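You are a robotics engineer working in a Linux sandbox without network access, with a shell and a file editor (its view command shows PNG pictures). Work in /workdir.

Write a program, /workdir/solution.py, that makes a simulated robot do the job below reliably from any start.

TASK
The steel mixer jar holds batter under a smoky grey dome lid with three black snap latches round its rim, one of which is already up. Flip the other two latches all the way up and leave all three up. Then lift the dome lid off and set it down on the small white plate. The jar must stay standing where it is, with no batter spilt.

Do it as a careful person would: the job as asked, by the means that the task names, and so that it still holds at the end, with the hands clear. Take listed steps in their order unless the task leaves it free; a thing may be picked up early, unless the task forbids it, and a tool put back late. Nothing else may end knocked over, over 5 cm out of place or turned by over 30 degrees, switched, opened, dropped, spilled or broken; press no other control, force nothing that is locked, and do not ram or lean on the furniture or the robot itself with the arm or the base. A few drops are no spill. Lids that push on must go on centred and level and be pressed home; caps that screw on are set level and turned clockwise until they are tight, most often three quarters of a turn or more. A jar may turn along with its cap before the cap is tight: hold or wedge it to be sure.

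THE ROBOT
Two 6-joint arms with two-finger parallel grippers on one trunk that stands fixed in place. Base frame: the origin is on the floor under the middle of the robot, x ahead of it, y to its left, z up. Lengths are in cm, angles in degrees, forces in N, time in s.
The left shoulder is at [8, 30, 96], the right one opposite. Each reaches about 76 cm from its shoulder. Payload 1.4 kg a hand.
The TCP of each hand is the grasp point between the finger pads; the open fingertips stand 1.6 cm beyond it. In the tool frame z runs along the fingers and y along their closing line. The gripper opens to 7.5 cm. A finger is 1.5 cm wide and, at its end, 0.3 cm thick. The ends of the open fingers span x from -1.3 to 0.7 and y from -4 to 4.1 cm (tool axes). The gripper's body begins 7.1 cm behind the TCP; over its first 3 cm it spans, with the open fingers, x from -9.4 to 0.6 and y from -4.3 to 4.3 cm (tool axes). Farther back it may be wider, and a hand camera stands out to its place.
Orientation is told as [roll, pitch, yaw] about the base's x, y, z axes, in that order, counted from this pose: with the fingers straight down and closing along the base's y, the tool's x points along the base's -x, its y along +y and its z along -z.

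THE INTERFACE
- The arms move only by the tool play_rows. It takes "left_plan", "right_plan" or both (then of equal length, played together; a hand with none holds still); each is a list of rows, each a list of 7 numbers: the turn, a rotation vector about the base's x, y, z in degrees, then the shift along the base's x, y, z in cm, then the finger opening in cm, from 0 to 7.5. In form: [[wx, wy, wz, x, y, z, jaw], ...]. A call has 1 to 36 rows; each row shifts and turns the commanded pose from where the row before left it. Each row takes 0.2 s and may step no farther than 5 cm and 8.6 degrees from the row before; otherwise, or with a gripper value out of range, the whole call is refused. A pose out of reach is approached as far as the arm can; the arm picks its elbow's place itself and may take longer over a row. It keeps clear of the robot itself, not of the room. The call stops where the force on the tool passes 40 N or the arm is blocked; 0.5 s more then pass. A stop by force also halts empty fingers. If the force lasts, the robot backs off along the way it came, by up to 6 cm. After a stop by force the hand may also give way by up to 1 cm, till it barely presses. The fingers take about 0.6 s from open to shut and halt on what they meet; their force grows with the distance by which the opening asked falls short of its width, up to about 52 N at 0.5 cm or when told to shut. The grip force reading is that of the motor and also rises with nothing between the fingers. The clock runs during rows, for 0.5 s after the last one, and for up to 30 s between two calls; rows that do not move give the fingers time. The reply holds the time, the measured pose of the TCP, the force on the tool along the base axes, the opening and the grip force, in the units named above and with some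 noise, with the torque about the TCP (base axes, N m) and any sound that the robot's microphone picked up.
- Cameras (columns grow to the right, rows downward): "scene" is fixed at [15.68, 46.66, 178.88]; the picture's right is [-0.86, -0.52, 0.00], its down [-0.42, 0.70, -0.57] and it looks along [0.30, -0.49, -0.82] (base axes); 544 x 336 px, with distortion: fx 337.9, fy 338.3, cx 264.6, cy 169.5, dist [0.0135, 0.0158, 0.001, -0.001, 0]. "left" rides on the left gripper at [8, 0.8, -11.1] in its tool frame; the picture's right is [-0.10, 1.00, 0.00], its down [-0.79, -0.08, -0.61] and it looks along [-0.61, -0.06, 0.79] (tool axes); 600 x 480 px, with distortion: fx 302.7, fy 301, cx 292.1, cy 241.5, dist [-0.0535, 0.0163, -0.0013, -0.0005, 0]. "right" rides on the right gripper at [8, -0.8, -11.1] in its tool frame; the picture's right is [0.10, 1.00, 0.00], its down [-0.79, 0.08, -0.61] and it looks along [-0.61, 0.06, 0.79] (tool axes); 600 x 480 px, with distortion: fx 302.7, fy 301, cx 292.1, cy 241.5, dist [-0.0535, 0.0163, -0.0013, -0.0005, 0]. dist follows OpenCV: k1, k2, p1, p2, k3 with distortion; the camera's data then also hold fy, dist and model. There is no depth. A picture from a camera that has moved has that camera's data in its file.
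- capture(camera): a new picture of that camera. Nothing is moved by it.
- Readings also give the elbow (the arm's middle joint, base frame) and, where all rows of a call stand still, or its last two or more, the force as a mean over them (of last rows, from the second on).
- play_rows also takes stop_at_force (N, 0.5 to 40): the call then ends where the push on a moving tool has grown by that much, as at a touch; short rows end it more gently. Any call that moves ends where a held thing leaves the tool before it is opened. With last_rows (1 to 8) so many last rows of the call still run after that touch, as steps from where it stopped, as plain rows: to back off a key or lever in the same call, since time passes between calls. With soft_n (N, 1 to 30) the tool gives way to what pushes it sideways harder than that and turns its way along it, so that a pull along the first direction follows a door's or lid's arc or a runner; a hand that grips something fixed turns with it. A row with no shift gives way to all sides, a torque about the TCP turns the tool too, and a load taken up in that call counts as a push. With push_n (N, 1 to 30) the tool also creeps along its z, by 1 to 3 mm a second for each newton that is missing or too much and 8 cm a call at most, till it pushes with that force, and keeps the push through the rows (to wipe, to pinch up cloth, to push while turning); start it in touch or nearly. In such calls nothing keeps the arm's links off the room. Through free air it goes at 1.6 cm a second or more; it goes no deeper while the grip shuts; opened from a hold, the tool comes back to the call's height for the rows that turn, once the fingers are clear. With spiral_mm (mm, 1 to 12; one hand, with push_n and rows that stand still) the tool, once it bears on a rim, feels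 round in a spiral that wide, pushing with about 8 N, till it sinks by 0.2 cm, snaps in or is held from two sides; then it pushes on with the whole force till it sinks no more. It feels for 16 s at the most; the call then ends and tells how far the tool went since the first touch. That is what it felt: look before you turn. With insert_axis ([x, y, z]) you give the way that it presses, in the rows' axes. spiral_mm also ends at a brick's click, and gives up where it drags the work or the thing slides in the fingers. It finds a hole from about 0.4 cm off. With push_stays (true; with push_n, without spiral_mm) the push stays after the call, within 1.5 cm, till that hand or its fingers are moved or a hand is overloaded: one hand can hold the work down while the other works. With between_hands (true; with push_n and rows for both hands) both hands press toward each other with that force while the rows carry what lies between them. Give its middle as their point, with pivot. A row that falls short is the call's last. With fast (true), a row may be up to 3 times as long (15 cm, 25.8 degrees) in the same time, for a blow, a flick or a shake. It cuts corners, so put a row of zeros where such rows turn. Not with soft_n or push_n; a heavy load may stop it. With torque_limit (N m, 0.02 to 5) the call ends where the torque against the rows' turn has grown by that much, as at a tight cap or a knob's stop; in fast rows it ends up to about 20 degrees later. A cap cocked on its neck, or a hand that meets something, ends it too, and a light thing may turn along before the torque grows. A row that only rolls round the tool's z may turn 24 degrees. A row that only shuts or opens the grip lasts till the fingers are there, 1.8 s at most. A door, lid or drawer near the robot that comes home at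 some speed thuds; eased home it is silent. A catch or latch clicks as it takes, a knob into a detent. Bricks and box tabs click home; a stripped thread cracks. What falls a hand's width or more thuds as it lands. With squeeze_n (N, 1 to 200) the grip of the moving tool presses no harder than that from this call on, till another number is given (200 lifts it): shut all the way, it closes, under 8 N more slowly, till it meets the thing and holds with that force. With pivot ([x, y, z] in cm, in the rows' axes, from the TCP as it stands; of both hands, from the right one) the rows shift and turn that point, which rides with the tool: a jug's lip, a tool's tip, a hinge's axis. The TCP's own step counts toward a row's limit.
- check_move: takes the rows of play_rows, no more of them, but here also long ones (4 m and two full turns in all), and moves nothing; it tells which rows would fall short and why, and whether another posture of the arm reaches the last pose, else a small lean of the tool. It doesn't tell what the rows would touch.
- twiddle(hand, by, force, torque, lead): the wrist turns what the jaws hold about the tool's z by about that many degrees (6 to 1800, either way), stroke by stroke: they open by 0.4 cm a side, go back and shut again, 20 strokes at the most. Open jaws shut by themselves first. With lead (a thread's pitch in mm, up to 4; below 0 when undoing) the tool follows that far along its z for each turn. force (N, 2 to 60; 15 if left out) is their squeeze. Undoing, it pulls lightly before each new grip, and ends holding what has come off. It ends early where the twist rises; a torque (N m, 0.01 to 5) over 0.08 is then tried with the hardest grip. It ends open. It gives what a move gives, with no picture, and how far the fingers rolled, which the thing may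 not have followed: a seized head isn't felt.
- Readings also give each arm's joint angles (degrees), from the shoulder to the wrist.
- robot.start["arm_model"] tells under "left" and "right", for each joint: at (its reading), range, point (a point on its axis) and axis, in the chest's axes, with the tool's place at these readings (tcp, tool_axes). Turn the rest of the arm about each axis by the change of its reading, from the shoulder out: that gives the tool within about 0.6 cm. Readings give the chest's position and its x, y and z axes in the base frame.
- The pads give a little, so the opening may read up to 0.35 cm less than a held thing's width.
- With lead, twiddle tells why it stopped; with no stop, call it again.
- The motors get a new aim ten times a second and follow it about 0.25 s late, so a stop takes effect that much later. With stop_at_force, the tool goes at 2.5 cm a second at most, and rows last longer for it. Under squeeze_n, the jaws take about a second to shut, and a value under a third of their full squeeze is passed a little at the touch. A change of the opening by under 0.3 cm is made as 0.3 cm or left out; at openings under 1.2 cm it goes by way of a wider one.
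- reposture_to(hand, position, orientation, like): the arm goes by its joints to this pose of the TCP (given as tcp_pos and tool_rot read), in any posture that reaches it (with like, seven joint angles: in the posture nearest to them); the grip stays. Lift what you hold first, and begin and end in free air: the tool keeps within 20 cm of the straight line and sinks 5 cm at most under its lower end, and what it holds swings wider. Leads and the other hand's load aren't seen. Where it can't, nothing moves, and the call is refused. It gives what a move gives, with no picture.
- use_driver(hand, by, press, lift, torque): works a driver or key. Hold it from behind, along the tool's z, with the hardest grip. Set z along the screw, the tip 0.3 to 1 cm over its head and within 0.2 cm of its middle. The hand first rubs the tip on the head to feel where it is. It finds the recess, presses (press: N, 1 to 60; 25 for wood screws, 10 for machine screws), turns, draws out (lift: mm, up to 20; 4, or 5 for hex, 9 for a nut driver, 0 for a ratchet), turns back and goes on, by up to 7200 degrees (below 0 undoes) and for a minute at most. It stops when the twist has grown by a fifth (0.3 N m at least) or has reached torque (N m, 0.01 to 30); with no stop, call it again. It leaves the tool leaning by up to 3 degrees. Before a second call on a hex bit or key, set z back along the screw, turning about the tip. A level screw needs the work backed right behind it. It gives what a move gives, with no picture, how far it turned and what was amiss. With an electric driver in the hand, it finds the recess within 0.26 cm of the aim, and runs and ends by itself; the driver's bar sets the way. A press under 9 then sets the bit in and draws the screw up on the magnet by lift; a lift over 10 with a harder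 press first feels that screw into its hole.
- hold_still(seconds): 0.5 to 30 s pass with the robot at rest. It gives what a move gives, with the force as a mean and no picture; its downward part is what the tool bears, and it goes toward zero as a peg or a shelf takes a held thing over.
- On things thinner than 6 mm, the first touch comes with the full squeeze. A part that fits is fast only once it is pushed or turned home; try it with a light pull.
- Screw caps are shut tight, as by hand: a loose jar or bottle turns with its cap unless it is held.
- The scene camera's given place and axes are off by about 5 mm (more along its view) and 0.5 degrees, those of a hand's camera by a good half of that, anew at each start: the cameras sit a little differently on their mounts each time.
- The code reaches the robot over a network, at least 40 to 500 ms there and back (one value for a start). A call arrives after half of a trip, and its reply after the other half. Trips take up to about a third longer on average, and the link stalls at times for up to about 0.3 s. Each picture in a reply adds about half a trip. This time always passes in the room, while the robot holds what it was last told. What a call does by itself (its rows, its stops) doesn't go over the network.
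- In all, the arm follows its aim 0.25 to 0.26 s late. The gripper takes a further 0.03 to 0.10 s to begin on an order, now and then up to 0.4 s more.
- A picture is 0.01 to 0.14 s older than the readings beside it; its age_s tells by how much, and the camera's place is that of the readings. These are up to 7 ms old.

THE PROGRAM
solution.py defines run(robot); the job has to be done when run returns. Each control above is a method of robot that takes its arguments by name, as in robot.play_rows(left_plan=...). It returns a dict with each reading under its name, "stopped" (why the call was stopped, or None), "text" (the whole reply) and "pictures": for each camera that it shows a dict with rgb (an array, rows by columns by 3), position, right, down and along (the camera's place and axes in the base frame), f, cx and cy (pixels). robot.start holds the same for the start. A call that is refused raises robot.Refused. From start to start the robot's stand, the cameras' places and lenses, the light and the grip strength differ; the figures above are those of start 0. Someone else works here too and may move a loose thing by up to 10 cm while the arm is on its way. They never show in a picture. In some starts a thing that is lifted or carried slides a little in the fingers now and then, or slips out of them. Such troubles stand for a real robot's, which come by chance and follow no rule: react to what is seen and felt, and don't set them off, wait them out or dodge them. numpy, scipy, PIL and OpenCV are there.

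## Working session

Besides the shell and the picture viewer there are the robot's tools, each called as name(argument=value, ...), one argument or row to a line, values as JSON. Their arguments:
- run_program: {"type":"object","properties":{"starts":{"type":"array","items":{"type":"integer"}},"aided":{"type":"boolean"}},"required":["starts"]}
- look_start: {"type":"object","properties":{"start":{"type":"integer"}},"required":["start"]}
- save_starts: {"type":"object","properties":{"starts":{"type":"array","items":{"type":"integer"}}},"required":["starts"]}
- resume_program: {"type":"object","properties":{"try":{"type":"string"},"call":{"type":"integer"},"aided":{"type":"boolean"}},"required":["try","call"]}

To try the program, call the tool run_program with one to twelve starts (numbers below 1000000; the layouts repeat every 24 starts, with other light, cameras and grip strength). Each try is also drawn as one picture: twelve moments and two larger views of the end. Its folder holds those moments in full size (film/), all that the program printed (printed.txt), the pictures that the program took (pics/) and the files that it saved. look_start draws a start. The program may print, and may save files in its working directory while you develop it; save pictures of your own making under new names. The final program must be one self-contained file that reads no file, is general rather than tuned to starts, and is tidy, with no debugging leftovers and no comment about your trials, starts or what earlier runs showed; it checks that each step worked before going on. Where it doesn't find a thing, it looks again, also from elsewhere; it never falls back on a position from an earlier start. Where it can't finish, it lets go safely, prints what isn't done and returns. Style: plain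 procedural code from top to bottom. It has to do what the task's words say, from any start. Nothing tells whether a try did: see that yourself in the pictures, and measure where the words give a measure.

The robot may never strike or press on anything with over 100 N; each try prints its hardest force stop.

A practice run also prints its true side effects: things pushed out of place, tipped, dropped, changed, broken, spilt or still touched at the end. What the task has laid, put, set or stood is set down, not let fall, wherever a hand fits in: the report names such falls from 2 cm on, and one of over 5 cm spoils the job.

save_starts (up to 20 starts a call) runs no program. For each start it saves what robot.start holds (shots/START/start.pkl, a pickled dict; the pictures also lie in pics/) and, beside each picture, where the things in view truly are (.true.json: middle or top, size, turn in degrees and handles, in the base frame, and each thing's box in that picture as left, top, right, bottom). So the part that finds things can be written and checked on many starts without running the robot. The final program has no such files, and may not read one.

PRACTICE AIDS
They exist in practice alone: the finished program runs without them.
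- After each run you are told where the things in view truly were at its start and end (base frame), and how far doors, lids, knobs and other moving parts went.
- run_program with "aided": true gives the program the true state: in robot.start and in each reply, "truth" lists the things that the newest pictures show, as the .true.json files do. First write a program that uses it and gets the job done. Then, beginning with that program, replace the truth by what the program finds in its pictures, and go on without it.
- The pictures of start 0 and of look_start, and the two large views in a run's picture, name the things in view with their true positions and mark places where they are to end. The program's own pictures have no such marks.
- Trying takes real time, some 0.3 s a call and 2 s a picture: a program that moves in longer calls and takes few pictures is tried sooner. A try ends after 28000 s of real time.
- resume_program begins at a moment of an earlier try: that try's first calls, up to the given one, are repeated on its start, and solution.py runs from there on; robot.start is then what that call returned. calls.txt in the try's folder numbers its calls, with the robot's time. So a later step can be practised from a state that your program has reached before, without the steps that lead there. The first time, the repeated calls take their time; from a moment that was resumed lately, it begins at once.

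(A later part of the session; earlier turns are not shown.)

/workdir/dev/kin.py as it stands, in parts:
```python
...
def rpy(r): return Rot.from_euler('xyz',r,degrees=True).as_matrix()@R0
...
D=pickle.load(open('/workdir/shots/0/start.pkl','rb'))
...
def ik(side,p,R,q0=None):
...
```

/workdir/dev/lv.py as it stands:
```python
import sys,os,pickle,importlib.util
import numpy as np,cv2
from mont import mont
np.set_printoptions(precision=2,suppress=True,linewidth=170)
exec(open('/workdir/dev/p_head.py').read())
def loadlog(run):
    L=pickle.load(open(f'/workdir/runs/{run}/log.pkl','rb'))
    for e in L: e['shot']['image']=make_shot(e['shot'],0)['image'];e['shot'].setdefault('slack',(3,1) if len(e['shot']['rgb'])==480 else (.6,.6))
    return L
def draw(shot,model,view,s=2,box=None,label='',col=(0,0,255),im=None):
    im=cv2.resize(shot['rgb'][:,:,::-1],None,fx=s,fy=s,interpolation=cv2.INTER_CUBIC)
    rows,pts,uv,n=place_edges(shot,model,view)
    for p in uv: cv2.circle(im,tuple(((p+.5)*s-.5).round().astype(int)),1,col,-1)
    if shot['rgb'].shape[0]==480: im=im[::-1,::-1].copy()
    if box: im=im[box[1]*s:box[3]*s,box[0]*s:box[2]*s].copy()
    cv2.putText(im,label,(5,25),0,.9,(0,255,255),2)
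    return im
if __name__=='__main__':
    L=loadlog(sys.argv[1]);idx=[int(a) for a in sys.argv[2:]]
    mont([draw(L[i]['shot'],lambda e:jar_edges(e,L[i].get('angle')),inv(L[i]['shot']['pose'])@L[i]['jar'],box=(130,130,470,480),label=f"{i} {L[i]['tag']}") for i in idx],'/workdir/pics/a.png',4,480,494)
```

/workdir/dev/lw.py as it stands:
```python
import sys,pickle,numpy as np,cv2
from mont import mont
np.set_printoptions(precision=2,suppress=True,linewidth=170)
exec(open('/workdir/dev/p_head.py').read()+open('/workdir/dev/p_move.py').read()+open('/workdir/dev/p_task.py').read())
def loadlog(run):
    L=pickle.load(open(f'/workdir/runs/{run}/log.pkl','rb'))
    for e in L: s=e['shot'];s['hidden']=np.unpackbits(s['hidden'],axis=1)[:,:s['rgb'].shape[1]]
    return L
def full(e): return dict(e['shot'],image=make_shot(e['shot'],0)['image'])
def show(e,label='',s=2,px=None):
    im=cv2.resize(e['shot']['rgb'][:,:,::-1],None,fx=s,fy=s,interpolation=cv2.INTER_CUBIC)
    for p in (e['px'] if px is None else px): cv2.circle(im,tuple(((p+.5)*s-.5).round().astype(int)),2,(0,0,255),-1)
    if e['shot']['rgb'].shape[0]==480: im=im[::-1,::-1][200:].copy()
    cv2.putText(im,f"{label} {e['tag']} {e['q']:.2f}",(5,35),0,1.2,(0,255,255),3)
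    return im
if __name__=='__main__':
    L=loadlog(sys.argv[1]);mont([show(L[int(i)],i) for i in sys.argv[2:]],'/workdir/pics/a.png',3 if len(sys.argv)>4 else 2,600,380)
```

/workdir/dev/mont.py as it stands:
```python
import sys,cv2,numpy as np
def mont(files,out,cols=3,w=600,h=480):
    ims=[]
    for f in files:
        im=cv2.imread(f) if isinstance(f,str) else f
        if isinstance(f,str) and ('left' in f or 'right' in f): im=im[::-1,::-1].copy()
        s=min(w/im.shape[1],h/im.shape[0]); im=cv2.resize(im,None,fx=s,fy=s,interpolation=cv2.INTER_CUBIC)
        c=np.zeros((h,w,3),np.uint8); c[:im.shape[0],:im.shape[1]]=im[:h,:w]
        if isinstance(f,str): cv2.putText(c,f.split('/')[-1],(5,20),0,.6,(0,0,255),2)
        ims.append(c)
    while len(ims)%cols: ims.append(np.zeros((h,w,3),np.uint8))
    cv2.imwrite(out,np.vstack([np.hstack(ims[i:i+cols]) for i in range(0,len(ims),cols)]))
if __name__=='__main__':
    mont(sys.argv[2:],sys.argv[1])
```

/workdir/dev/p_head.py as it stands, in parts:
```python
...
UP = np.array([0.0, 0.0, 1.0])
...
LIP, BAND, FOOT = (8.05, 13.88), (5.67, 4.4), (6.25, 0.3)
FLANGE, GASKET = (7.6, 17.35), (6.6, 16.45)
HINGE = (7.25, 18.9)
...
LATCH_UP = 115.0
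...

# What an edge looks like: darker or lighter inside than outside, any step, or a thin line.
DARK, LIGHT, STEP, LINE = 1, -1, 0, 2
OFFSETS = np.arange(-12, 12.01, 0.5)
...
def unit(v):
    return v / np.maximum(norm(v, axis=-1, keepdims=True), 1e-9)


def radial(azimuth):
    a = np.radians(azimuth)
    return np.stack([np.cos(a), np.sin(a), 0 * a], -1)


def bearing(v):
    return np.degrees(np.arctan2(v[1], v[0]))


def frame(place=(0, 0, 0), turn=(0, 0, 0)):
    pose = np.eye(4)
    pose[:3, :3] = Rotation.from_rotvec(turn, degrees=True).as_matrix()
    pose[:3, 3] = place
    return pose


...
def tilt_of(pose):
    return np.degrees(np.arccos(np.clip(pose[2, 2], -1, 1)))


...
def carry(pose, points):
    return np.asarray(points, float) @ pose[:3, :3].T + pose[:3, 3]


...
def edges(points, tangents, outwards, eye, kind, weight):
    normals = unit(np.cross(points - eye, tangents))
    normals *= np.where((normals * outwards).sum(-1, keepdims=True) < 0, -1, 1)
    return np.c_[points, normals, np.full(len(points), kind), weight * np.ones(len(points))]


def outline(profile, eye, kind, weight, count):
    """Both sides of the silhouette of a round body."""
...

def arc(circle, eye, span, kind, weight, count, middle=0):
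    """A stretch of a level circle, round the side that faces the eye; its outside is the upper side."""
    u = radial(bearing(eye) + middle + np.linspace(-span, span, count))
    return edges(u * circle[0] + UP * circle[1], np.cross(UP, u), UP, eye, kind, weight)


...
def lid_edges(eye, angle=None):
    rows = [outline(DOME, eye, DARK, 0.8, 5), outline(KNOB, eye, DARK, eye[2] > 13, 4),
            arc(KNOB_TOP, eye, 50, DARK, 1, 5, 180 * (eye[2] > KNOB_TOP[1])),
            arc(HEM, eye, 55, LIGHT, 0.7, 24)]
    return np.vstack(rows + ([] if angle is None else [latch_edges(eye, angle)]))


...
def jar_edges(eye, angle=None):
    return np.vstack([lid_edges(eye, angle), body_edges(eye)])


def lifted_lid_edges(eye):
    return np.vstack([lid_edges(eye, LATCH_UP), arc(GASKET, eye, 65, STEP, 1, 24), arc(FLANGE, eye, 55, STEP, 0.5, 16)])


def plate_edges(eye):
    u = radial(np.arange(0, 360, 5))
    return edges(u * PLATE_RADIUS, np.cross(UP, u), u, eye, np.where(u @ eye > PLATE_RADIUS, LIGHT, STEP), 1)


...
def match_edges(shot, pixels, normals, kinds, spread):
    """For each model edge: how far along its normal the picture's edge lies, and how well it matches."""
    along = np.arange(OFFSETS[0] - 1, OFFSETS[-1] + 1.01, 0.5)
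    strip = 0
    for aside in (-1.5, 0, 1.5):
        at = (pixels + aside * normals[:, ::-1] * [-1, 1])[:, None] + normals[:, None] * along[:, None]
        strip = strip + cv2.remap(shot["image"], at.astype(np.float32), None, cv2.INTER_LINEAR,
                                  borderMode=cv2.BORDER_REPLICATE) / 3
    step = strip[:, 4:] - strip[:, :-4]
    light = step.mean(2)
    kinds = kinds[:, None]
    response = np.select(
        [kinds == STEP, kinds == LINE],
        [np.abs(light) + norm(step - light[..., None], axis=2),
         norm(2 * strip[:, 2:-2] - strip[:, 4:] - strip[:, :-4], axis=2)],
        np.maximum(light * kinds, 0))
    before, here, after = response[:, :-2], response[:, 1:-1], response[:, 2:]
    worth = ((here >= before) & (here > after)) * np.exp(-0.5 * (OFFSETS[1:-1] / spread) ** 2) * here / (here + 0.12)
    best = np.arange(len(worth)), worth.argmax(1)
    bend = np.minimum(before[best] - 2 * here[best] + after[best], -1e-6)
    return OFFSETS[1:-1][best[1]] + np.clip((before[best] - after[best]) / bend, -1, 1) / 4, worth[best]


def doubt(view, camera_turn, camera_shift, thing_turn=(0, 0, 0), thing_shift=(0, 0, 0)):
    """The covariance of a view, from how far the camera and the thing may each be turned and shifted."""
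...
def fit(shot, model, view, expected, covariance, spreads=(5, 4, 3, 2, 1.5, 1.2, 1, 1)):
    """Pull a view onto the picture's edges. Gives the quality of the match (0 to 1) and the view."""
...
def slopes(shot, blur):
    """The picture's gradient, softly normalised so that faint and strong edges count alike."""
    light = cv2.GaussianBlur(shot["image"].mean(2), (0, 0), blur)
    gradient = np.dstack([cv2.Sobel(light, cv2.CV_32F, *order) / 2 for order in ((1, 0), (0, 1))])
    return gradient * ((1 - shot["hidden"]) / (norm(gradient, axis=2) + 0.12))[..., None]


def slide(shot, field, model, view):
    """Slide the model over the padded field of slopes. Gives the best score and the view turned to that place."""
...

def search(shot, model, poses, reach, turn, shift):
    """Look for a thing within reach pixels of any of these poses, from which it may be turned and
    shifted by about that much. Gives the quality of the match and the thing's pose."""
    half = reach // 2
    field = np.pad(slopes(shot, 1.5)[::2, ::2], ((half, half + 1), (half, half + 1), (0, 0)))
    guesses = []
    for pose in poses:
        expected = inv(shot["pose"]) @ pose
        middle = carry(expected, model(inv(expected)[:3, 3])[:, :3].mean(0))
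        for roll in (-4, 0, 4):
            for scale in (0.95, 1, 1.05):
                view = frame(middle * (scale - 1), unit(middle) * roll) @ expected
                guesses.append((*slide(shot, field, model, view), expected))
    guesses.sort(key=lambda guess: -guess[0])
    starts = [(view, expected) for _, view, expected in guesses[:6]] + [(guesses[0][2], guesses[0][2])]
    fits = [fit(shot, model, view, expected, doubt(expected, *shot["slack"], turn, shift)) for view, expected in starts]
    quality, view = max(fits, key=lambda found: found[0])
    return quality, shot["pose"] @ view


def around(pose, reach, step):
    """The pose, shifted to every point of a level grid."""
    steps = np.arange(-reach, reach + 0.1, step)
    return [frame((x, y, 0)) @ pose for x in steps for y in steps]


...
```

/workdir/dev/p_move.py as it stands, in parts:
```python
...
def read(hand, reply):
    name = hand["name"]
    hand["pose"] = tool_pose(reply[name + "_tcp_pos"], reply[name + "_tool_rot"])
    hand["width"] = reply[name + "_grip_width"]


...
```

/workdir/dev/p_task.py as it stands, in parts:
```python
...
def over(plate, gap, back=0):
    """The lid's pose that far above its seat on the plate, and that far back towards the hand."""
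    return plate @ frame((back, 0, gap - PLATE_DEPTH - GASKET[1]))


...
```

run_program(
  starts=[0,1],
  aided=true,
)

```text
start 0: the program ran to its end; ended at 422 s after 207 calls; force stops 0; side effects: none; picture: runs/016_start0/film.png
truly, at the start (base frame, cm): back lid clamp middle [56.7, -5.9, 107.8], turned to -0.0 degrees (shut 0.0, open 115.0); right lid clamp middle [56.8, 8.0, 107.8], turned to -0.0 degrees (shut 0.0, open 115.0); mixer jar middle [62.4, 0.7, 99.4], turned -13.0 degrees; side plate middle [49.0, 27.0, 91.0], turned -90.0 degrees; right pot cupboard door middle [38.9, -32.4, 51.0], turned to 0.0 degrees (shut 0.0, open 108.0); potato stick middle [69.0, -37.5, 93.3], turned 58.0 degrees; potato stick middle [71.1, -40.5, 92.9], turned -2.0 degrees; potato stick middle [70.6, -42.3, 92.2], turned -17.0 degrees; potato stick middle [71.9, -38.3, 92.3], turned -23.0 degrees; left pot cupboard door middle [38.9, 12.4, 51.0], turned to 0.0 degrees (shut 0.0, open 108.0); scalloped glass bowl middle [72.0, -39.5, 92.6], turned -90.0 degrees; potato stick middle [71.7, -43.5, 92.5], turned -5.0 degrees; potato stick middle [73.9, -36.1, 92.1], turned -26.0 degrees; potato stick middle [74.1, -38.2, 92.3], turned -21.0 degrees
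truly, at the end (base frame, cm): back lid clamp middle [48.8, 17.6, 94.2], turned to 80.2 degrees (shut 0.0, open 115.0); right lid clamp middle [41.7, 31.3, 95.0], turned to 113.6 degrees (shut 0.0, open 115.0); mixer jar middle [64.8, 3.2, 99.4], turned -31.0 degrees; lid stopper middle [49.4, 27.0, 101.1], turned 17.0 degrees; dome lid middle [49.2, 27.0, 95.6], turned 17.0 degrees; side plate middle [49.0, 27.0, 91.0], turned -90.0 degrees; front lid clamp middle [56.8, 31.1, 95.2], turned to 113.8 degrees (shut 0.0, open 115.0); potato stick middle [69.0, -37.5, 93.3], turned 58.0 degrees; potato stick middle [71.1, -40.5, 92.9], turned -2.0 degrees; potato stick middle [70.6, -42.3, 92.2], turned -17.0 degrees; potato stick middle [71.9, -38.3, 92.3], turned -23.0 degrees; potato stick middle [71.9, -39.2, 92.1], turned -20.0 degrees; potato stick middle [71.3, -41.3, 91.9], turned -15.0 degrees; scalloped glass bowl middle [72.0, -39.5, 92.6], turned -90.0 degrees; potato stick middle [71.7, -43.5, 92.5], turned -5.0 degrees; potato stick middle [72.5, -40.5, 92.1], turned -19.0 degrees
truly, parts that move: back lid clamp turns from 0 (shut) to 115 (open) degrees: -0 at the start, -0 to 115 on the way, 80.2 at the end; right lid clamp turns from 0 (shut) to 115 (open) degrees: -0 at the start, -0 to 115 on the way, 113.6 at the end; right pot cupboard door turns from 0 (shut) to 108 (open) degrees: 0 at the start, 0 to 0 on the way, 0 at the end; left pot cupboard door turns from 0 (shut) to 108 (open) degrees: 0 at the start, 0 to 0 on the way, 0 at the end; front lid clamp turns from 0 (shut) to 115 (open) degrees: 114.8 at the start, 113.8 to 114.8 on the way, 113.8 at the end
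Setback: a latch is no longer up
Setback: the right hand does not get to its grip
Setback: a latch has fallen while the lid is off the jar
Setback: a latch has fallen while the lid is off the jar
Not done: the lid is not on the plate with its latches up

start 1: the program ran to its end; ended at 372 s after 210 calls; force stops 0; side effects: jar tipped; spilled 564 ml or g; stick was pushed out of place; jar was pushed out of place; something was spilt; picture: runs/016_start1/film.png
truly, at the start (base frame, cm): back lid clamp middle [51.7, -10.9, 107.8], turned to -0.0 degrees (shut 0.0, open 115.0); right lid clamp middle [51.8, 3.0, 107.8], turned to -0.0 degrees (shut 0.0, open 115.0); mixer jar middle [57.4, -4.3, 99.4], turned -13.0 degrees; side plate middle [44.0, 22.0, 91.0], turned -90.0 degrees; potato stick middle [64.0, -42.5, 93.3], turned 58.0 degrees; purple spoon middle [69.9, 27.2, 90.7], turned -6.0 degrees; dome lid middle [56.0, -4.0, 111.7], turned -13.0 degrees; potato stick middle [65.6, -47.3, 92.2], turned -17.0 degrees; potato stick middle [66.1, -45.5, 92.9], turned -2.0 degrees; lid stopper middle [56.3, -4.1, 117.1], turned -13.0 degrees; potato stick middle [66.7, -48.5, 92.5], turned -5.0 degrees; potato stick middle [66.3, -46.3, 91.9], turned -15.0 degrees
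truly, at the end (base frame, cm): back lid clamp middle [57.0, -56.4, 93.5], turned to 100.0 degrees (shut 0.0, open 115.0); right lid clamp middle [64.3, -45.7, 101.3], turned to 113.3 degrees (shut 0.0, open 115.0); mixer jar middle [73.4, -24.6, 96.6], turned 31.0 degrees; side plate middle [44.0, 22.0, 91.0], turned -90.0 degrees; potato stick middle [63.9, -42.2, 93.1], turned 55.0 degrees; potato stick middle [66.0, -44.3, 92.8], turned -55.0 degrees; lid stopper middle [64.1, -56.3, 102.0], turned -40.0 degrees; dome lid middle [64.6, -53.4, 97.4], turned -40.0 degrees; potato stick middle [67.8, -41.6, 92.1], turned -27.0 degrees; scalloped glass bowl middle [67.0, -44.5, 92.6], turned -90.0 degrees; potato stick middle [66.6, -48.6, 92.8], turned -5.0 degrees; potato stick middle [69.1, -41.0, 92.2], turned -34.0 degrees; potato stick middle [68.9, -43.8, 92.1], turned -25.0 degrees
truly, parts that move: back lid clamp turns from 0 (shut) to 115 (open) degrees: -0 at the start, -0 to 115 on the way, 100 at the end; right lid clamp turns from 0 (shut) to 115 (open) degrees: -0 at the start, -0 to 115 on the way, 113.3 at the end; front lid clamp turns from 0 (shut) to 115 (open) degrees: 114.8 at the start, 107.9 to 114.8 on the way, 107.9 at the end; left pot cupboard door turns from 0 (shut) to 108 (open) degrees: 0 at the start, 0 to 0 on the way, 0 at the end
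Setback: a latch is no longer up
Setback: the plate is nowhere to be seen
Setback: the plate is no longer to be seen
Setback: the lid is nowhere to be seen
Not done: the lid is not on the plate with its latches up
```

```bash
cd /workdir/runs/016_start1; grep -n "take_lid" dbg.txt | head -1; awk '/take_lid/{f=1} f' dbg.txt | grep -v "capture" | sed -e 's/ F \[[^]]*\]//' | cut -c1-170 | sed -n '22,125p'
```

```text
130:  #82 inspect<take_lid l 99.2 8 [45.55, 11.47, 113.16] [-0.5, -58.7, -59.2] F [-4.4, 0.8, -3.1] w 7.48  
  #100 lift<move_lid l 117.7 4 [52.06, 3.42, 112.18] [-5.1, -51.6, -52.9] w 2.03  
[50] check_hold<lift lifted_lid_edges q 0.51 at [ 56.49  -3.68 110.99] az 123 tilt 4.9
=> check_hold (array([ 7.66, -0.01, 18.94]), array([158.58,   0.73, -84.28]))
[51] lift<move_lid body_edges q 0.53 at [ 56.59  -3.64 108.7 ] az 122 tilt 2.5
  #102 check_move every row is in reach
  #103 set_down<move_lid l 122.5 18 [32.78, 26.37, 112.08] [-1.2, -55.8, -22.9] w 2.03  
  #104 sight_plate<set_down l 124.1 5 [32.32, 26.66, 103.98] [-2.2, -54.9, -22.8] w 2.03  
[52] check_hold<sight_plate lifted_lid_edges q 0.57 at [ 39.85  23.16 103.42] az 155 tilt 0.6
=> check_hold (array([ 7.5 , -0.02, 18.92]), array([159.27,   0.6 , -82.57]))
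[53] sight_plate<set_down plate_edges q 0.41 at [53.15  4.86 91.67] az 153 tilt 2.1
=> is_white False
  #106 sight_plate<set_down l 126.7 4 [30.94, 27.33, 108.26] [-1.0, -40.6, -24.9] w 2.03  
[54] check_hold<sight_plate lifted_lid_edges q 0.58 at [ 37.98  23.86 105.71] az 154 tilt 13.7
=> check_hold (array([ 7.45,  0.04, 18.93]), array([159.73,   1.46, -82.17]))
[55] sight_plate<set_down plate_edges q 0.59 at [43.46 22.03 90.09] az 155 tilt 3.7
=> is_white True
  #108 check_move every row is in reach
  #109 hover<set_down l 130.2 7 [36.47, 25.62, 99.87] [-2.6, -50.5, -21.8] w 2.03  
[56] check_hold<hover lifted_lid_edges q 0.58 at [43.95 22.2  98.7 ] az 155 tilt 4.1
=> check_hold (array([ 7.46,  0.05, 18.93]), array([159.69,   1.63, -82.27]))
[57] hover<set_down plate_edges q 0.5 at [44.09 21.79 90.34] az 155 tilt 3.5
  #111 hover<set_down l 131.7 2 [37.11, 25.35, 99.77] [-3.9, -51.6, -20.8] w 2.03  
[58] check_hold<hover lifted_lid_edges q 0.59 at [44.63 21.94 98.78] az 155 tilt 3.3
=> check_hold (array([ 7.47,  0.04, 18.93]), array([159.78,   1.36, -82.21]))
[59] hover<set_down plate_edges q 0.5 at [44.07 21.82 90.42] az 155 tilt 3.6
  #113 hover<set_down l 133.7 5 [37.09, 25.29, 96.15] [-4.2, -51.5, -20.6] w 2.03  
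[60] check_hold<hover lifted_lid_edges q 0.59 at [44.54 21.83 95.14] az 155 tilt 3.4
=> check_hold (array([ 7.46,  0.05, 18.93]), array([159.56,   1.63, -82.32]))
[61] hover<set_down plate_edges q 0.44 at [44.19 21.77 90.6 ] az 155 tilt 3.5
=> hover 3.1658922695081912
  #115 set_down<move_lid l 135.8 5 [37.1, 25.27, 93.95] [-4.1, -51.7, -20.7] w 2.03  
  #116 touch_down<set_down l 137.1 3 [37.03, 25.34, 93.29] [-4.3, -51.5, -20.5] w 2.03  
  #117 touch_down<set_down l 138.2 3 [37.21, 25.33, 92.93] [-4.0, -52.0, -20.8] w 2.03  
  #118 touch_down<set_down l 139.4 3 [37.62, 25.3, 92.7] [-3.4, -53.1, -21.2] w 2.03  
=> touch_down True
  #119 move_lid l 140.6 2 [37.66, 25.3, 92.74] [-3.3, -53.3, -21.3] w 4.52  
  #120 move_lid l 142.8 8 [33.4, 27.21, 97.02] [-4.1, -53.7, -20.8] w 4.52  
  #121 check_result<move_lid l 143.7 2 [32.08, 27.88, 98.59] [-2.5, -49.7, -22.7] w 7.51  
[62] check_result<move_lid <lambda> q 0.55 at [44.64 21.96 91.98] az 156 tilt 1.9
=> find_latches (np.float64(8.4), [(156, True), (-84, False), (36, False)])
[63] check_result<move_lid plate_edges q 0.48 at [44.5  21.47 90.41] az 156 tilt 4.7
  #123 check_result<move_lid l 146.1 5 [32.03, 32.81, 110.13] [0.0, -29.9, -20.1] w 7.51  
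[64] search_counter<find_plate plate_edges q 0.5 at [62.44  1.25 91.93] az 0 tilt 0.1
=> is_white False
[65] search_counter<find_plate plate_edges q 0.47 at [ 64.81 -12.04  82.66] az -1 tilt 7.0
=> is_white False
[66] search_counter<find_plate plate_edges q 0.45 at [ 75.97 -45.83  86.2 ] az -1 tilt 5.1
=> is_white False
  #127 look_about<find_plate l 153.4 6 [30.84, 31.27, 116.98] [-1.3, -47.2, -36.1] w 7.51  ['left hand out of reach, approached as far as the arm can: row 4 (row 4: joint
  #129 look_about<find_plate l 155.1 5 [31.84, 32.65, 110.11] [0.2, -30.5, -20.5] w 7.51  
[67] search_counter<find_plate plate_edges q 0.39 at [ 63.93 -13.46  82.3 ] az -1 tilt 7.2
  #130 look_about<find_plate r 158.7 6 [30.44, -30.63, 117.07] [2.2, -48.6, 36.3] w 7.51  ['right hand out of reach, approached as far as the arm can: row 4 (row 4: joint
  #132 look_about<find_plate r 160.4 5 [31.89, -33.11, 110.48] [-0.3, -30.4, 20.9] w 7.51  
[68] search_counter<find_plate plate_edges q 0.38 at [63.31  7.8  82.38] az 1 tilt 7.7
  #133 look_about<find_plate l 164.0 5 [30.69, 30.97, 112.52] [-0.2, -33.3, -39.6] w 7.51  ['left hand out of reach, approached as far as the arm can: row 3 (row 3: joint
  #135 look_about<find_plate l 165.5 4 [32.12, 32.85, 110.25] [-0.3, -30.1, -20.4] w 7.51  
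[69] search_counter<find_plate plate_edges q 0.4 at [ 64.76 -13.96  81.23] az -1 tilt 8.0
  #136 look_about<find_plate r 169.1 5 [30.81, -30.99, 112.39] [-0.1, -33.5, 40.5] w 7.51  ['right hand out of reach, approached as far as the arm can: row 3 (row 3: join
  #138 look_about<find_plate r 170.6 4 [31.88, -32.9, 110.11] [0.8, -30.1, 20.5] w 7.51  
[70] search_counter<find_plate plate_edges q 0.37 at [66.    6.64 81.25] az 1 tilt 8.6
  #139 look_about<find_plate l 174.7 5 [30.05, 30.21, 113.91] [0.5, -35.2, 4.8] w 7.51  
  #141 look_about<find_plate l 176.4 5 [31.85, 33.13, 110.22] [0.7, -30.4, -19.9] w 7.51  
[71] search_counter<find_plate plate_edges q 0.42 at [63.77 12.99 82.9 ] az 1 tilt 9.6
  #142 look_about<find_plate r 179.7 5 [30.45, -30.14, 113.72] [-0.2, -35.0, -5.1] w 7.51  
  #144 look_about<find_plate r 181.4 5 [31.69, -32.98, 110.56] [-0.7, -30.6, 19.7] w 7.51  
[72] search_counter<find_plate plate_edges q 0.46 at [ 74.24 -47.68  86.78] az -1 tilt 5.0
=> is_white False
[73] search_counter<find_plate plate_edges q 0.51 at [62.46  1.26 91.91] az 0 tilt 0.1
=> is_white False
[74] search_counter<find_plate plate_edges q 0.44 at [62.89 -9.41 84.82] az -1 tilt 5.5
=> is_white False
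[75] search_counter<find_plate plate_edges q 0.44 at [ 76.07 -45.96  85.92] az -2 tilt 5.7
=> is_white False
  #148 look_about<find_plate l 190.4 6 [30.57, 30.69, 116.78] [-2.0, -47.2, -36.4] w 7.51  ['left hand out of reach, approached as far as the arm can: row 4 (row 4: joint
  #150 look_about<find_plate l 192.1 5 [31.93, 32.91, 110.39] [0.1, -30.7, -20.7] w 7.51  
[76] search_counter<find_plate plate_edges q 0.46 at [ 69.8  -46.53  92.85] az -1 tilt 0.8
=> is_white True
[77] search_counter<find_lid jar_edges q 0.38 at [ 54.5   -6.49 109.41] az 0 tilt 0.1
=> find_latches (np.float64(4.0), [(66, False), (-174, False), (-54, False)])
[78] search_counter<find_lid lid_edges q 0.41 at [ 54.51  -6.51 109.43] az 0 tilt 0.2
=> find_latches (np.float64(4.1), [(69, False), (-171, True), (-51, False)])
[79] search_counter<find_lid lid_edges q 0.49 at [44.87 21.2  92.73] az 0 tilt 0.1
=> find_latches (np.float64(23.3), [(36, True), (156, True), (-84, False)])
  #152 inspect<take_lid r 203.3 12 [45.87, 4.27, 100.08] [1.4, -51.6, 95.5] w 7.48  
[80] inspect<take_lid jar_edges q 0.31 at [44.55 20.82 93.61] az -84 tilt 2.2
[81] inspect<take_lid lid_edges q 0.58 at [44.55 20.79 93.62] az -84 tilt 2.2
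[82] inspect<take_lid <lambda> q 0.58 at [44.56 20.66 93.59] az -89 tilt 1.8
=> inspect ('lid_edges', 115)
  #154 check_move every row is in reach
  #155 take_lid<move_lid r 206.3 4 [45.74, 8.22, 94.73] [2.9, -55.0, 89.3] w 4.18  
[83] follow<take_lid <lambda> q 0.69 at [44.74 20.78 93.35] az -88 tilt 1.7
  #157 take_lid<move_lid r 208.2 4 [45.27, 10.31, 96.62] [0.3, -55.4, 91.6] w 4.18  
[84] follow<take_lid <lambda> q 0.61 at [44.58 20.81 93.23] az -88 tilt 1.8
  #159 take_lid<move_lid r 209.9 4 [44.95, 11.34, 94.08] [3.5, -53.4, 88.9] w 4.18  
[85] follow<take_lid <lambda> q 0.61 at [44.77 20.76 93.21] az -88 tilt 1.8
  #161 take_lid<move_lid r 211.4 3 [45.08, 12.11, 93.59] [3.6, -53.7, 89.0] w 4.18  
[86] follow<line_up <lambda> q 0.63 at [44.81 20.79 93.26] az -88 tilt 1.9
  #163 line_up<take_lid r 212.8 2 [45.38, 12.53, 93.96] [2.3, -54.3, 90.3] w 4.18  
[87] follow<line_up <lambda> q 0.65 at [44.8  20.8  93.27] az -88 tilt 1.8
  #165 line_up<take_lid r 214.0 2 [45.25, 12.47, 93.76] [2.6, -54.1, 90.0] w 4.18  
[88] follow<line_up <lambda> q 0.62 at [44.82 20.76 93.27] az -88 tilt 1.9
  #167 take_lid<move_lid r 215.5 2 [45.3, 12.51, 93.68] [2.3, -54.3, 90.3] w 2.03  
[89] follow<take_lid <lambda> q 0.62 at [44.86 20.84 93.24] az -88 tilt 1.7
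  #169 lift<move_lid r 217.3 4 [44.99, 12.23, 93.98] [4.1, -53.0, 88.6] w 2.03  
```

```bash
cd /workdir/dev
python lw.py 016_start1 53 55 62 63 76 79; cat > k2.py <<'E'
from kin import *
np.set_printoptions(precision=0,suppress=True)
for p,r in [([40,28,120],[0,-45,-35]),([38,30,118],[0,-45,-35]),([38,34,112],[0,-35,-45]),([36,28,114],[0,-30,10]),([40,30,116],[0,-40,-50]),([42,30,120],[0,-50,-50]),([38,22,112],[0,-35,-40]),([32,33,110],[0,-30,-20])]:
    print(p,r,*ik('left',np.array(p,float),rpy(r)))
print(D['arm_model']['left']['range'])
E
python k2.py; awk '/raise_latches|find_plate/{f=1} f' ../runs/016_start0/dbg.txt | grep -v "capture\|follow" | sed -e 's/ F \[[^]]*\]//' | cut -c1-150 | grep -n "^\[\|=>\|check_move\|short" | head -42
```

```text
[40, 28, 120] [0, -45, -35] [ -6.   8.   0.  48.  87.  62. -32.] 3.038651812230103e-14
[38, 30, 118] [0, -45, -35] [-11.   0.   0.  62.  83.  59. -36.] 1.9910498243434805e-10
[38, 34, 112] [0, -35, -45] [-16.   6.   0.  67.  88.  60. -56.] 0.10009045202948141
[36, 28, 114] [0, -30, 10] [ 6. -1.  0. 69. 83. 98. 14.] 3.3545825436249516e-12
[40, 30, 116] [0, -40, -50] [-10.   8.   0.  58.  88.  56. -52.] 1.1084594505615086
[42, 30, 120] [0, -50, -50] [-14.  12.   0.  48.  88.  47. -50.] 1.349222913333352
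[38, 22, 112] [0, -35, -40] [  9.  -0.   0.  75.  74.  73. -27.] 1.6680548983598043e-13
[32, 33, 110] [0, -30, -20] [-12. -12.   0.  89.  77.  75. -28.] 1.2059398582012646e-13
[[-148.0, 173.0], [-88.0, 118.0], [0.0, 0.0], [2.0, 175.0], [-88.0, 88.0], [2.0, 178.0], [-118.0, 118.0]]
2:  #45 check_move every row is in reach
4:[21] inspect<raise_latch jar_edges q 0.49 at [ 61.76   0.67 109.44] az 120 tilt 5.6
5:[22] inspect<raise_latch lid_edges q 0.39 at [ 60.74   0.84 108.95] az 119 tilt 4.3
6:[23] inspect<raise_latch <lambda> q 0.52 at [ 61.69   0.72 109.48] az 121 tilt 5.8
7:=> inspect ('jar_edges', 0)
29:[39] inspect<raise_latch jar_edges q 0.51 at [ 61.87   1.11 110.18] az 124 tilt 5.6
30:[40] inspect<raise_latch lid_edges q 0.46 at [ 62.69  -0.71 109.63] az 125 tilt 5.2
31:[41] inspect<raise_latch <lambda> q 0.53 at [ 61.87   1.12 110.19] az 124 tilt 5.6
32:=> inspect ('jar_edges', 115)
34:[42] search_counter<find_plate plate_edges q 0.27 at [54.59 16.15 91.67] az 0 tilt 0.2
35:[43] search_counter<find_plate plate_edges q 0.58 at [49.9  28.51 92.3 ] az 0 tilt 5.0
36:=> is_white True
37:[44] search_counter<find_lid jar_edges q 0.54 at [ 61.43   1.58 110.36] az 0 tilt 0.1
38:=> find_latches (np.float64(22.4), [(0, True), (120, True), (-120, True)])
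40:[45] inspect<take_lid jar_edges q 0.31 at [ 61.05  -0.03 109.08] az 119 tilt 2.2
41:[46] inspect<take_lid lid_edges q 0.41 at [ 61.61   0.53 107.94] az 121 tilt 6.9
42:[47] inspect<take_lid <lambda> q 0.41 at [ 61.86  -0.16 109.04] az 123 tilt 7.0
43:=> inspect ('jar_edges', 115)
44:  #91 check_move left hand would fall short: row 2 (row 2: the arm can't take that pose from this posture; short by 2.8 cm and 0.0 degrees; no clear p
45:  #92 check_move left hand would fall short: row 2 (row 2: the arm can't take that pose from this posture; short by 0.8 cm and 0.0 degrees; no clear p
46:  #93 check_move every row is in reach
57:[54] check_hold<lift lifted_lid_edges q 0.42 at [ 61.03   0.29 112.83] az 124 tilt 4.5
58:[55] check_hold<lift lifted_lid_edges q 0.46 at [ 61.11  -0.01 111.68] az 124 tilt 11.4
59:=> check_hold (array([ 8.07, -0.06, 18.67]), array([-144.35,    0.11,  104.45]))
60:[56] lift<move_lid body_edges q 0.49 at [ 61.37   0.42 110.72] az 124 tilt 6.3
62:[57] check_hold<lift lifted_lid_edges q 0.41 at [ 61.13  -0.01 112.73] az 124 tilt 11.3
63:[58] check_hold<lift lifted_lid_edges q 0.44 at [ 61.78  -1.1  113.39] az 123 tilt 6.4
64:=> check_hold (array([ 9.21, -0.11, 18.88]), array([-151.79,   -1.22,   96.58]))
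65:[59] lift<move_lid body_edges q 0.5 at [ 61.53   0.35 110.62] az 124 tilt 6.2
66:  #113 check_move every row is in reach
69:[60] check_hold<sight_plate lifted_lid_edges q 0.47 at [ 44.92  30.72 103.61] az 156 tilt 2.1
70:=> check_hold (array([ 8.12, -0.04, 18.89]), array([-153.64,    0.03,   93.57]))
71:[61] sight_plate<set_down plate_edges q 0.51 at [49.87 28.49 92.15] az 155 tilt 5.7
72:=> is_white True
73:  #117 check_move every row is in reach
75:[62] check_hold<hover lifted_lid_edges q 0.48 at [ 49.04  27.51 100.55] az 154 tilt 6.1
76:=> check_hold (array([ 8.01, -0.05, 18.91]), array([153.72,   0.27, -93.64]))
77:[63] hover<set_down plate_edges q 0.49 at [49.82 27.69 92.72] az 154 tilt 5.7
79:[64] check_hold<hover lifted_lid_edges q 0.49 at [ 49.32  27.   100.85] az 154 tilt 5.6
80:=> check_hold (array([ 7.97, -0.04, 18.9 ]), array([153.57,   0.43, -93.85]))
81:[65] hover<set_down plate_edges q 0.49 at [49.86 27.68 92.8 ] az 154 tilt 5.6
83:[66] check_hold<hover lifted_lid_edges q 0.51 at [49.53 27.18 98.  ] az 155 tilt 6.0
```

View /workdir/pics/a.png

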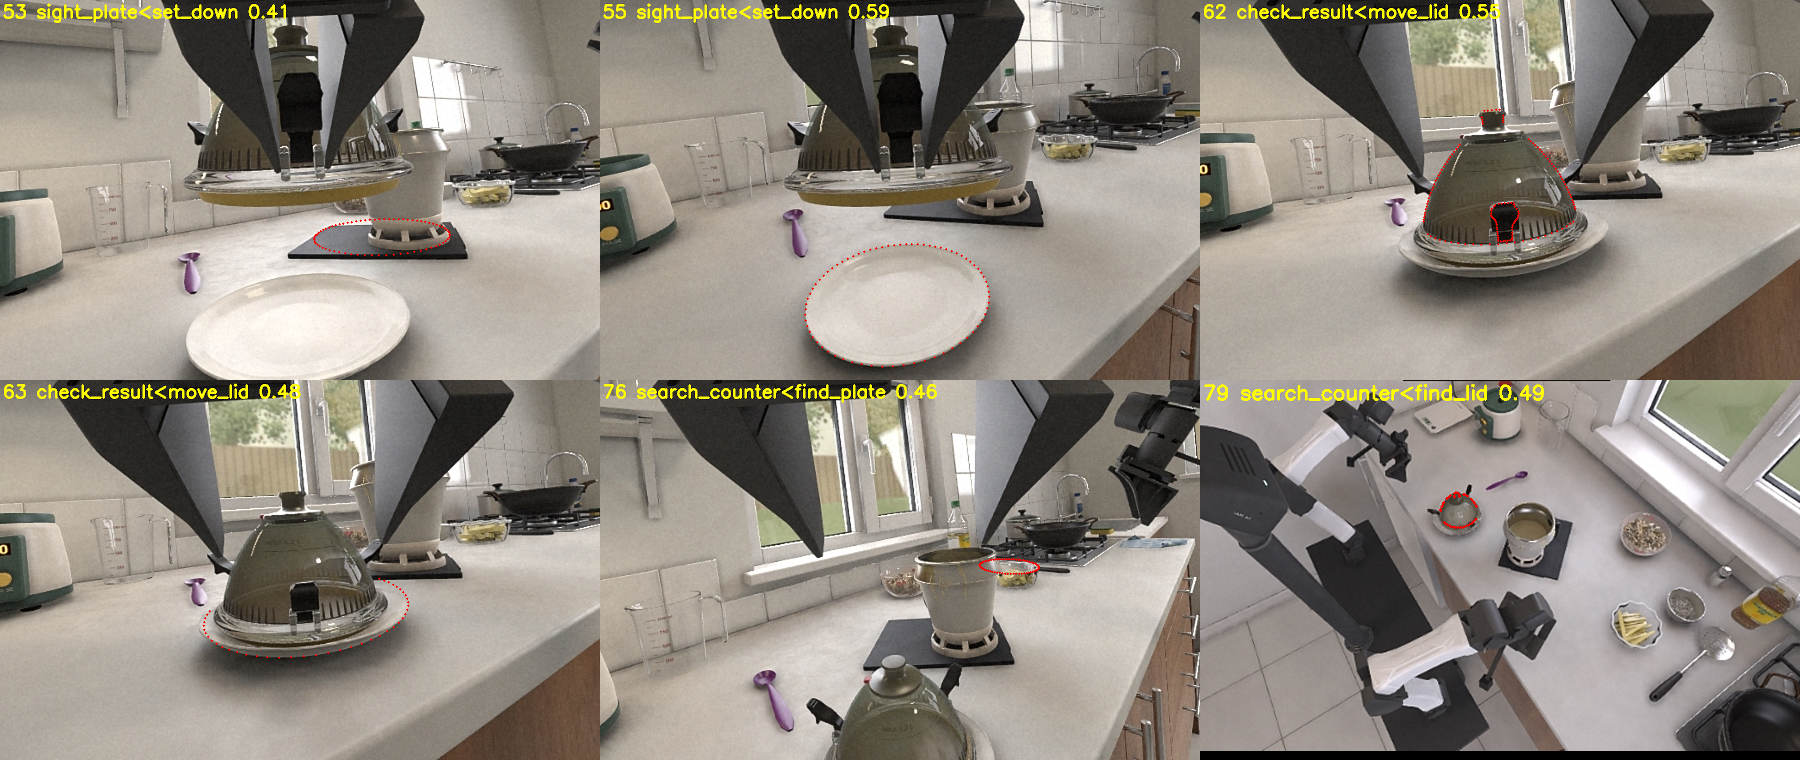

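```bash
cd /workdir/dev; python lw.py 016_start0 45 47 53 54 58 60; grep "^\[4[89]\]\|^\[5[0-3]\]" ../runs/016_start0/dbg.txt
```

```text
[48] follow<take_lid <lambda> q 0.55 at [ 61.37   0.34 110.43] az 123 tilt 5.6
[49] follow<take_lid <lambda> q 0.54 at [ 61.14   0.3  110.6 ] az 123 tilt 6.0
[50] follow<take_lid <lambda> q 0.49 at [ 61.16   0.3  110.68] az 123 tilt 5.9
[51] follow<line_up <lambda> q 0.49 at [ 61.24   0.23 110.66] az 124 tilt 5.8
[52] follow<line_up <lambda> q 0.5 at [ 61.12   0.27 110.59] az 124 tilt 5.9
[53] follow<take_lid <lambda> q 0.47 at [ 61.16   0.22 110.62] az 124 tilt 5.8
```

View /workdir/pics/a.png

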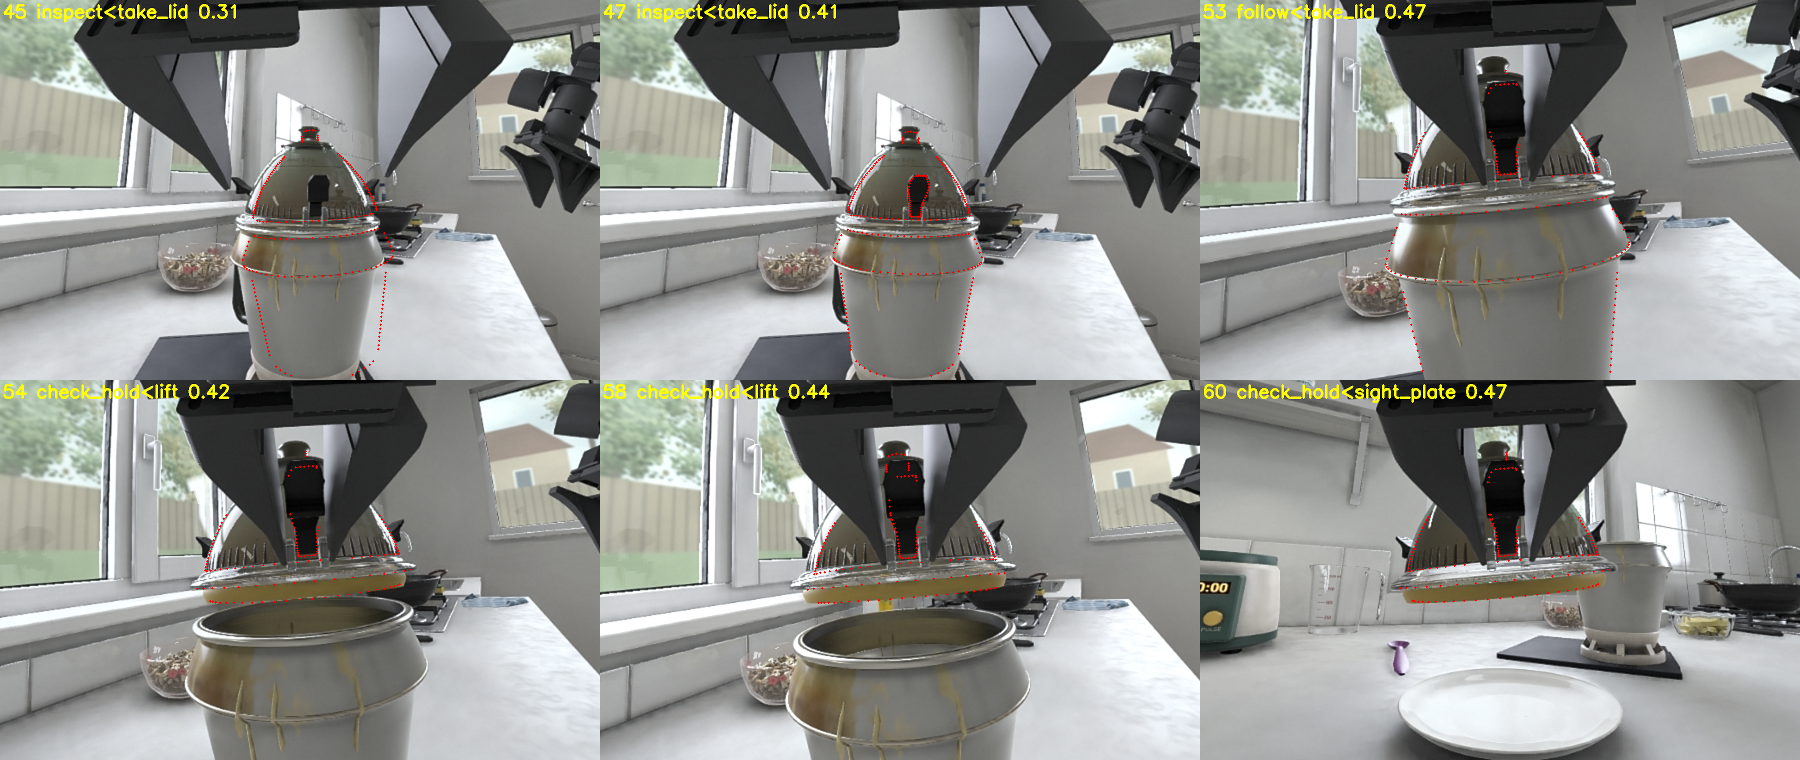

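```bash
cd /workdir/dev; python - <<'E'
s=open('p_head.py').read()
s=s.replace('''# What an edge looks like: darker or lighter inside than outside, any step, or a thin line.
DARK, LIGHT, STEP, LINE = 1, -1, 0, 2''','''# What an edge looks like: darker, lighter or yellower inside than outside, any step, or a thin line.
DARK, LIGHT, YELLOW, STEP, LINE = 1, -1, 3, 0, 2''')
s=s.replace('''        [kinds == STEP, kinds == LINE],
        [np.abs(light) + norm(step - light[..., None], axis=2),
''','''        [kinds == STEP, kinds == YELLOW, kinds == LINE],
        [np.abs(light) + norm(step - light[..., None], axis=2), np.maximum(step @ (-1, -1, 2), 0),
''')
s=s.replace('''FLANGE, GASKET = (7.6, 17.35), (6.6, 16.45)''','''FLANGE, GASKET, GASKET_TOP = (7.6, 17.35), (6.6, 16.45), (6.9, 17.1)''')
i=s.index('def lifted_lid_edges');j=s.index('def plate_edges')
s=s[:i]+'''def lifted_lid_edges(eye):
    return np.vstack([lid_edges(eye, LATCH_UP), outline([GASKET, GASKET_TOP], eye, YELLOW, 2, 5),
                      arc(GASKET, eye, 62, YELLOW, 1, 24, below=True), arc(FLANGE, eye, 50, YELLOW, 0.5, 16)])


'''+s[j:]
s=s.replace('''def arc(circle, eye, span, kind, weight, count, middle=0):
    """A stretch of a level circle, round the side that faces the eye; its outside is the upper side."""
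    u = radial(bearing(eye) + middle + np.linspace(-span, span, count))
    return edges(u * circle[0] + UP * circle[1], np.cross(UP, u), UP, eye, kind, weight)''','''def arc(circle, eye, span, kind, weight, count, middle=0, below=False):
    """A stretch of a level circle, round the side that faces the eye; its outside is above or below it."""
    u = radial(bearing(eye) + middle + np.linspace(-span, span, count))
    return edges(u * circle[0] + UP * circle[1], np.cross(UP, u), -UP if below else UP, eye, kind, weight)''')
i=s.index('def search(');j=s.index('def around(')
s=s[:i]+'''def search(shot, model, poses, reach, turn, shift, accept=None):
    """Look for a thing within reach pixels of any of these poses, from which it may be turned and shifted
    by about that much. Gives the quality of the best match that is accepted, and the thing's pose."""
    half = reach // 2
    field = np.pad(slopes(shot, 1.5)[::2, ::2], ((half, half + 1), (half, half + 1), (0, 0)))
    rolls = np.linspace(-2, 2, 5 if shot["slack"][0] > 1 else 3) * shot["slack"][0]
    guesses = []
    for pose in poses:
        expected = inv(shot["pose"]) @ pose
        middle = model(inv(expected)[:3, 3])[:, :3].mean(0)
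        covariance = doubt(expected @ frame(middle), *shot["slack"], turn, shift)
        ray = carry(expected, middle)
        for roll in rolls:
            for scale in (0.95, 1, 1.05):
                score, view = slide(shot, field, model, frame(ray * (scale - 1), unit(ray) * roll) @ expected)
                guesses.append((score, carry(view, middle), view, expected, covariance))
    tried, fits = [], [(0.0, inv(shot["pose"]) @ poses[0])]
    for _, place, view, expected, covariance in sorted(guesses, key=lambda guess: -guess[0]):
        if len(tried) < 30 and sum(norm(place - other) < 4 for other in tried) < 10:
            tried.append(place)
            fits.append(fit(shot, model, view, expected, covariance))
    quality, view = max((found for found in fits if not accept or not found[0] or accept(shot, shot["pose"] @ found[1])),
                        key=lambda found: found[0])
    return quality, shot["pose"] @ view


'''+s[j:]
open('p_head.py','w').write(s)
E
cat > e13.py <<'E'
import lw
from lw import *
import lv,glob,time
rng=np.random.default_rng(1)
def pert(sh,pose,a=3,d=1.):
    v=inv(sh['pose'])@pose
    return sh['pose']@frame(rng.normal(0,d*.7,3),np.clip(rng.normal(0,a,3),-7,7))@v
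S=[]
for run in sorted(glob.glob('/workdir/runs/01[45]_*')):
    for e in lv.loadlog(run.split('/')[-1]):
        if e['tag'] in('far','after'): S.append((run[-2:],e['shot'],e['jar'],e['angle']))
L=loadlog('016_start0');S.append(('x',full(L[45]),frame(turn=(0,0,0))@L[47]['jar'],115))
bad=0;n=0;t=time.time();Q=[]
for name,sh,jar,a in S:
    q0,ref=search(sh,lambda e:jar_edges(e,a),[jar],20,(0,0,3),(1,1,.3))
    for k in range(3):
        q,p=search(sh,jar_edges,[pert(sh,ref)],70,(0,0,0),(1,1,.3));n+=1
        err=norm(carry(p,(0,0,18.9))-carry(ref,(0,0,18.9)));tl=tilt_of(inv(ref)@p);Q.append((q,err,tl))
        if err>.7 or tl>2.5: bad+=1;print(name,round(q0,2),round(q,2),round(err,1),round(tl,1),end=' | ')
print('\n',bad,n,(time.time()-t)/n,np.percentile(Q,(0,50,90),axis=0))
E
python e13.py
cat > v11.py <<'E'
from lw import *
import lv
ims=[]
L=loadlog('016_start0');E=[L[54],L[58],L[60]];L=loadlog('016_start1');E+=[L[52]]
for e in E:
    sh=dict(full(e),slack=(.2,.1))
    q,p=search(sh,lifted_lid_edges,[e['exp']@frame((7.6,0,18.85))@frame(turn=(0,d,0))@frame((-7.6,0,-18.85)) for d in ((0,) if e is not E[1] else (25,30,35))],16,[3]*3,[.5]*3)
    ims.append(lv.draw(sh,lifted_lid_edges,inv(sh['pose'])@p,s=3,box=(170,120,450,330),label=f'{q:.2f}'));print(np.linalg.norm(carry(inv(sh['pose'])@p,(7.6,0,18.85))))
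mont(ims,'/workdir/pics/a.png',2,840,630)
E
python v11.py
```

```text
21 0.53 0.38 1.9 3.9 | 
 1 147 0.5214144826746311 [[0.3  0.   0.01]
 [0.47 0.02 0.19]
 [0.51 0.14 0.53]]
14.426154397596529
15.344402037650182
14.776943784978705
14.021743619666127
```

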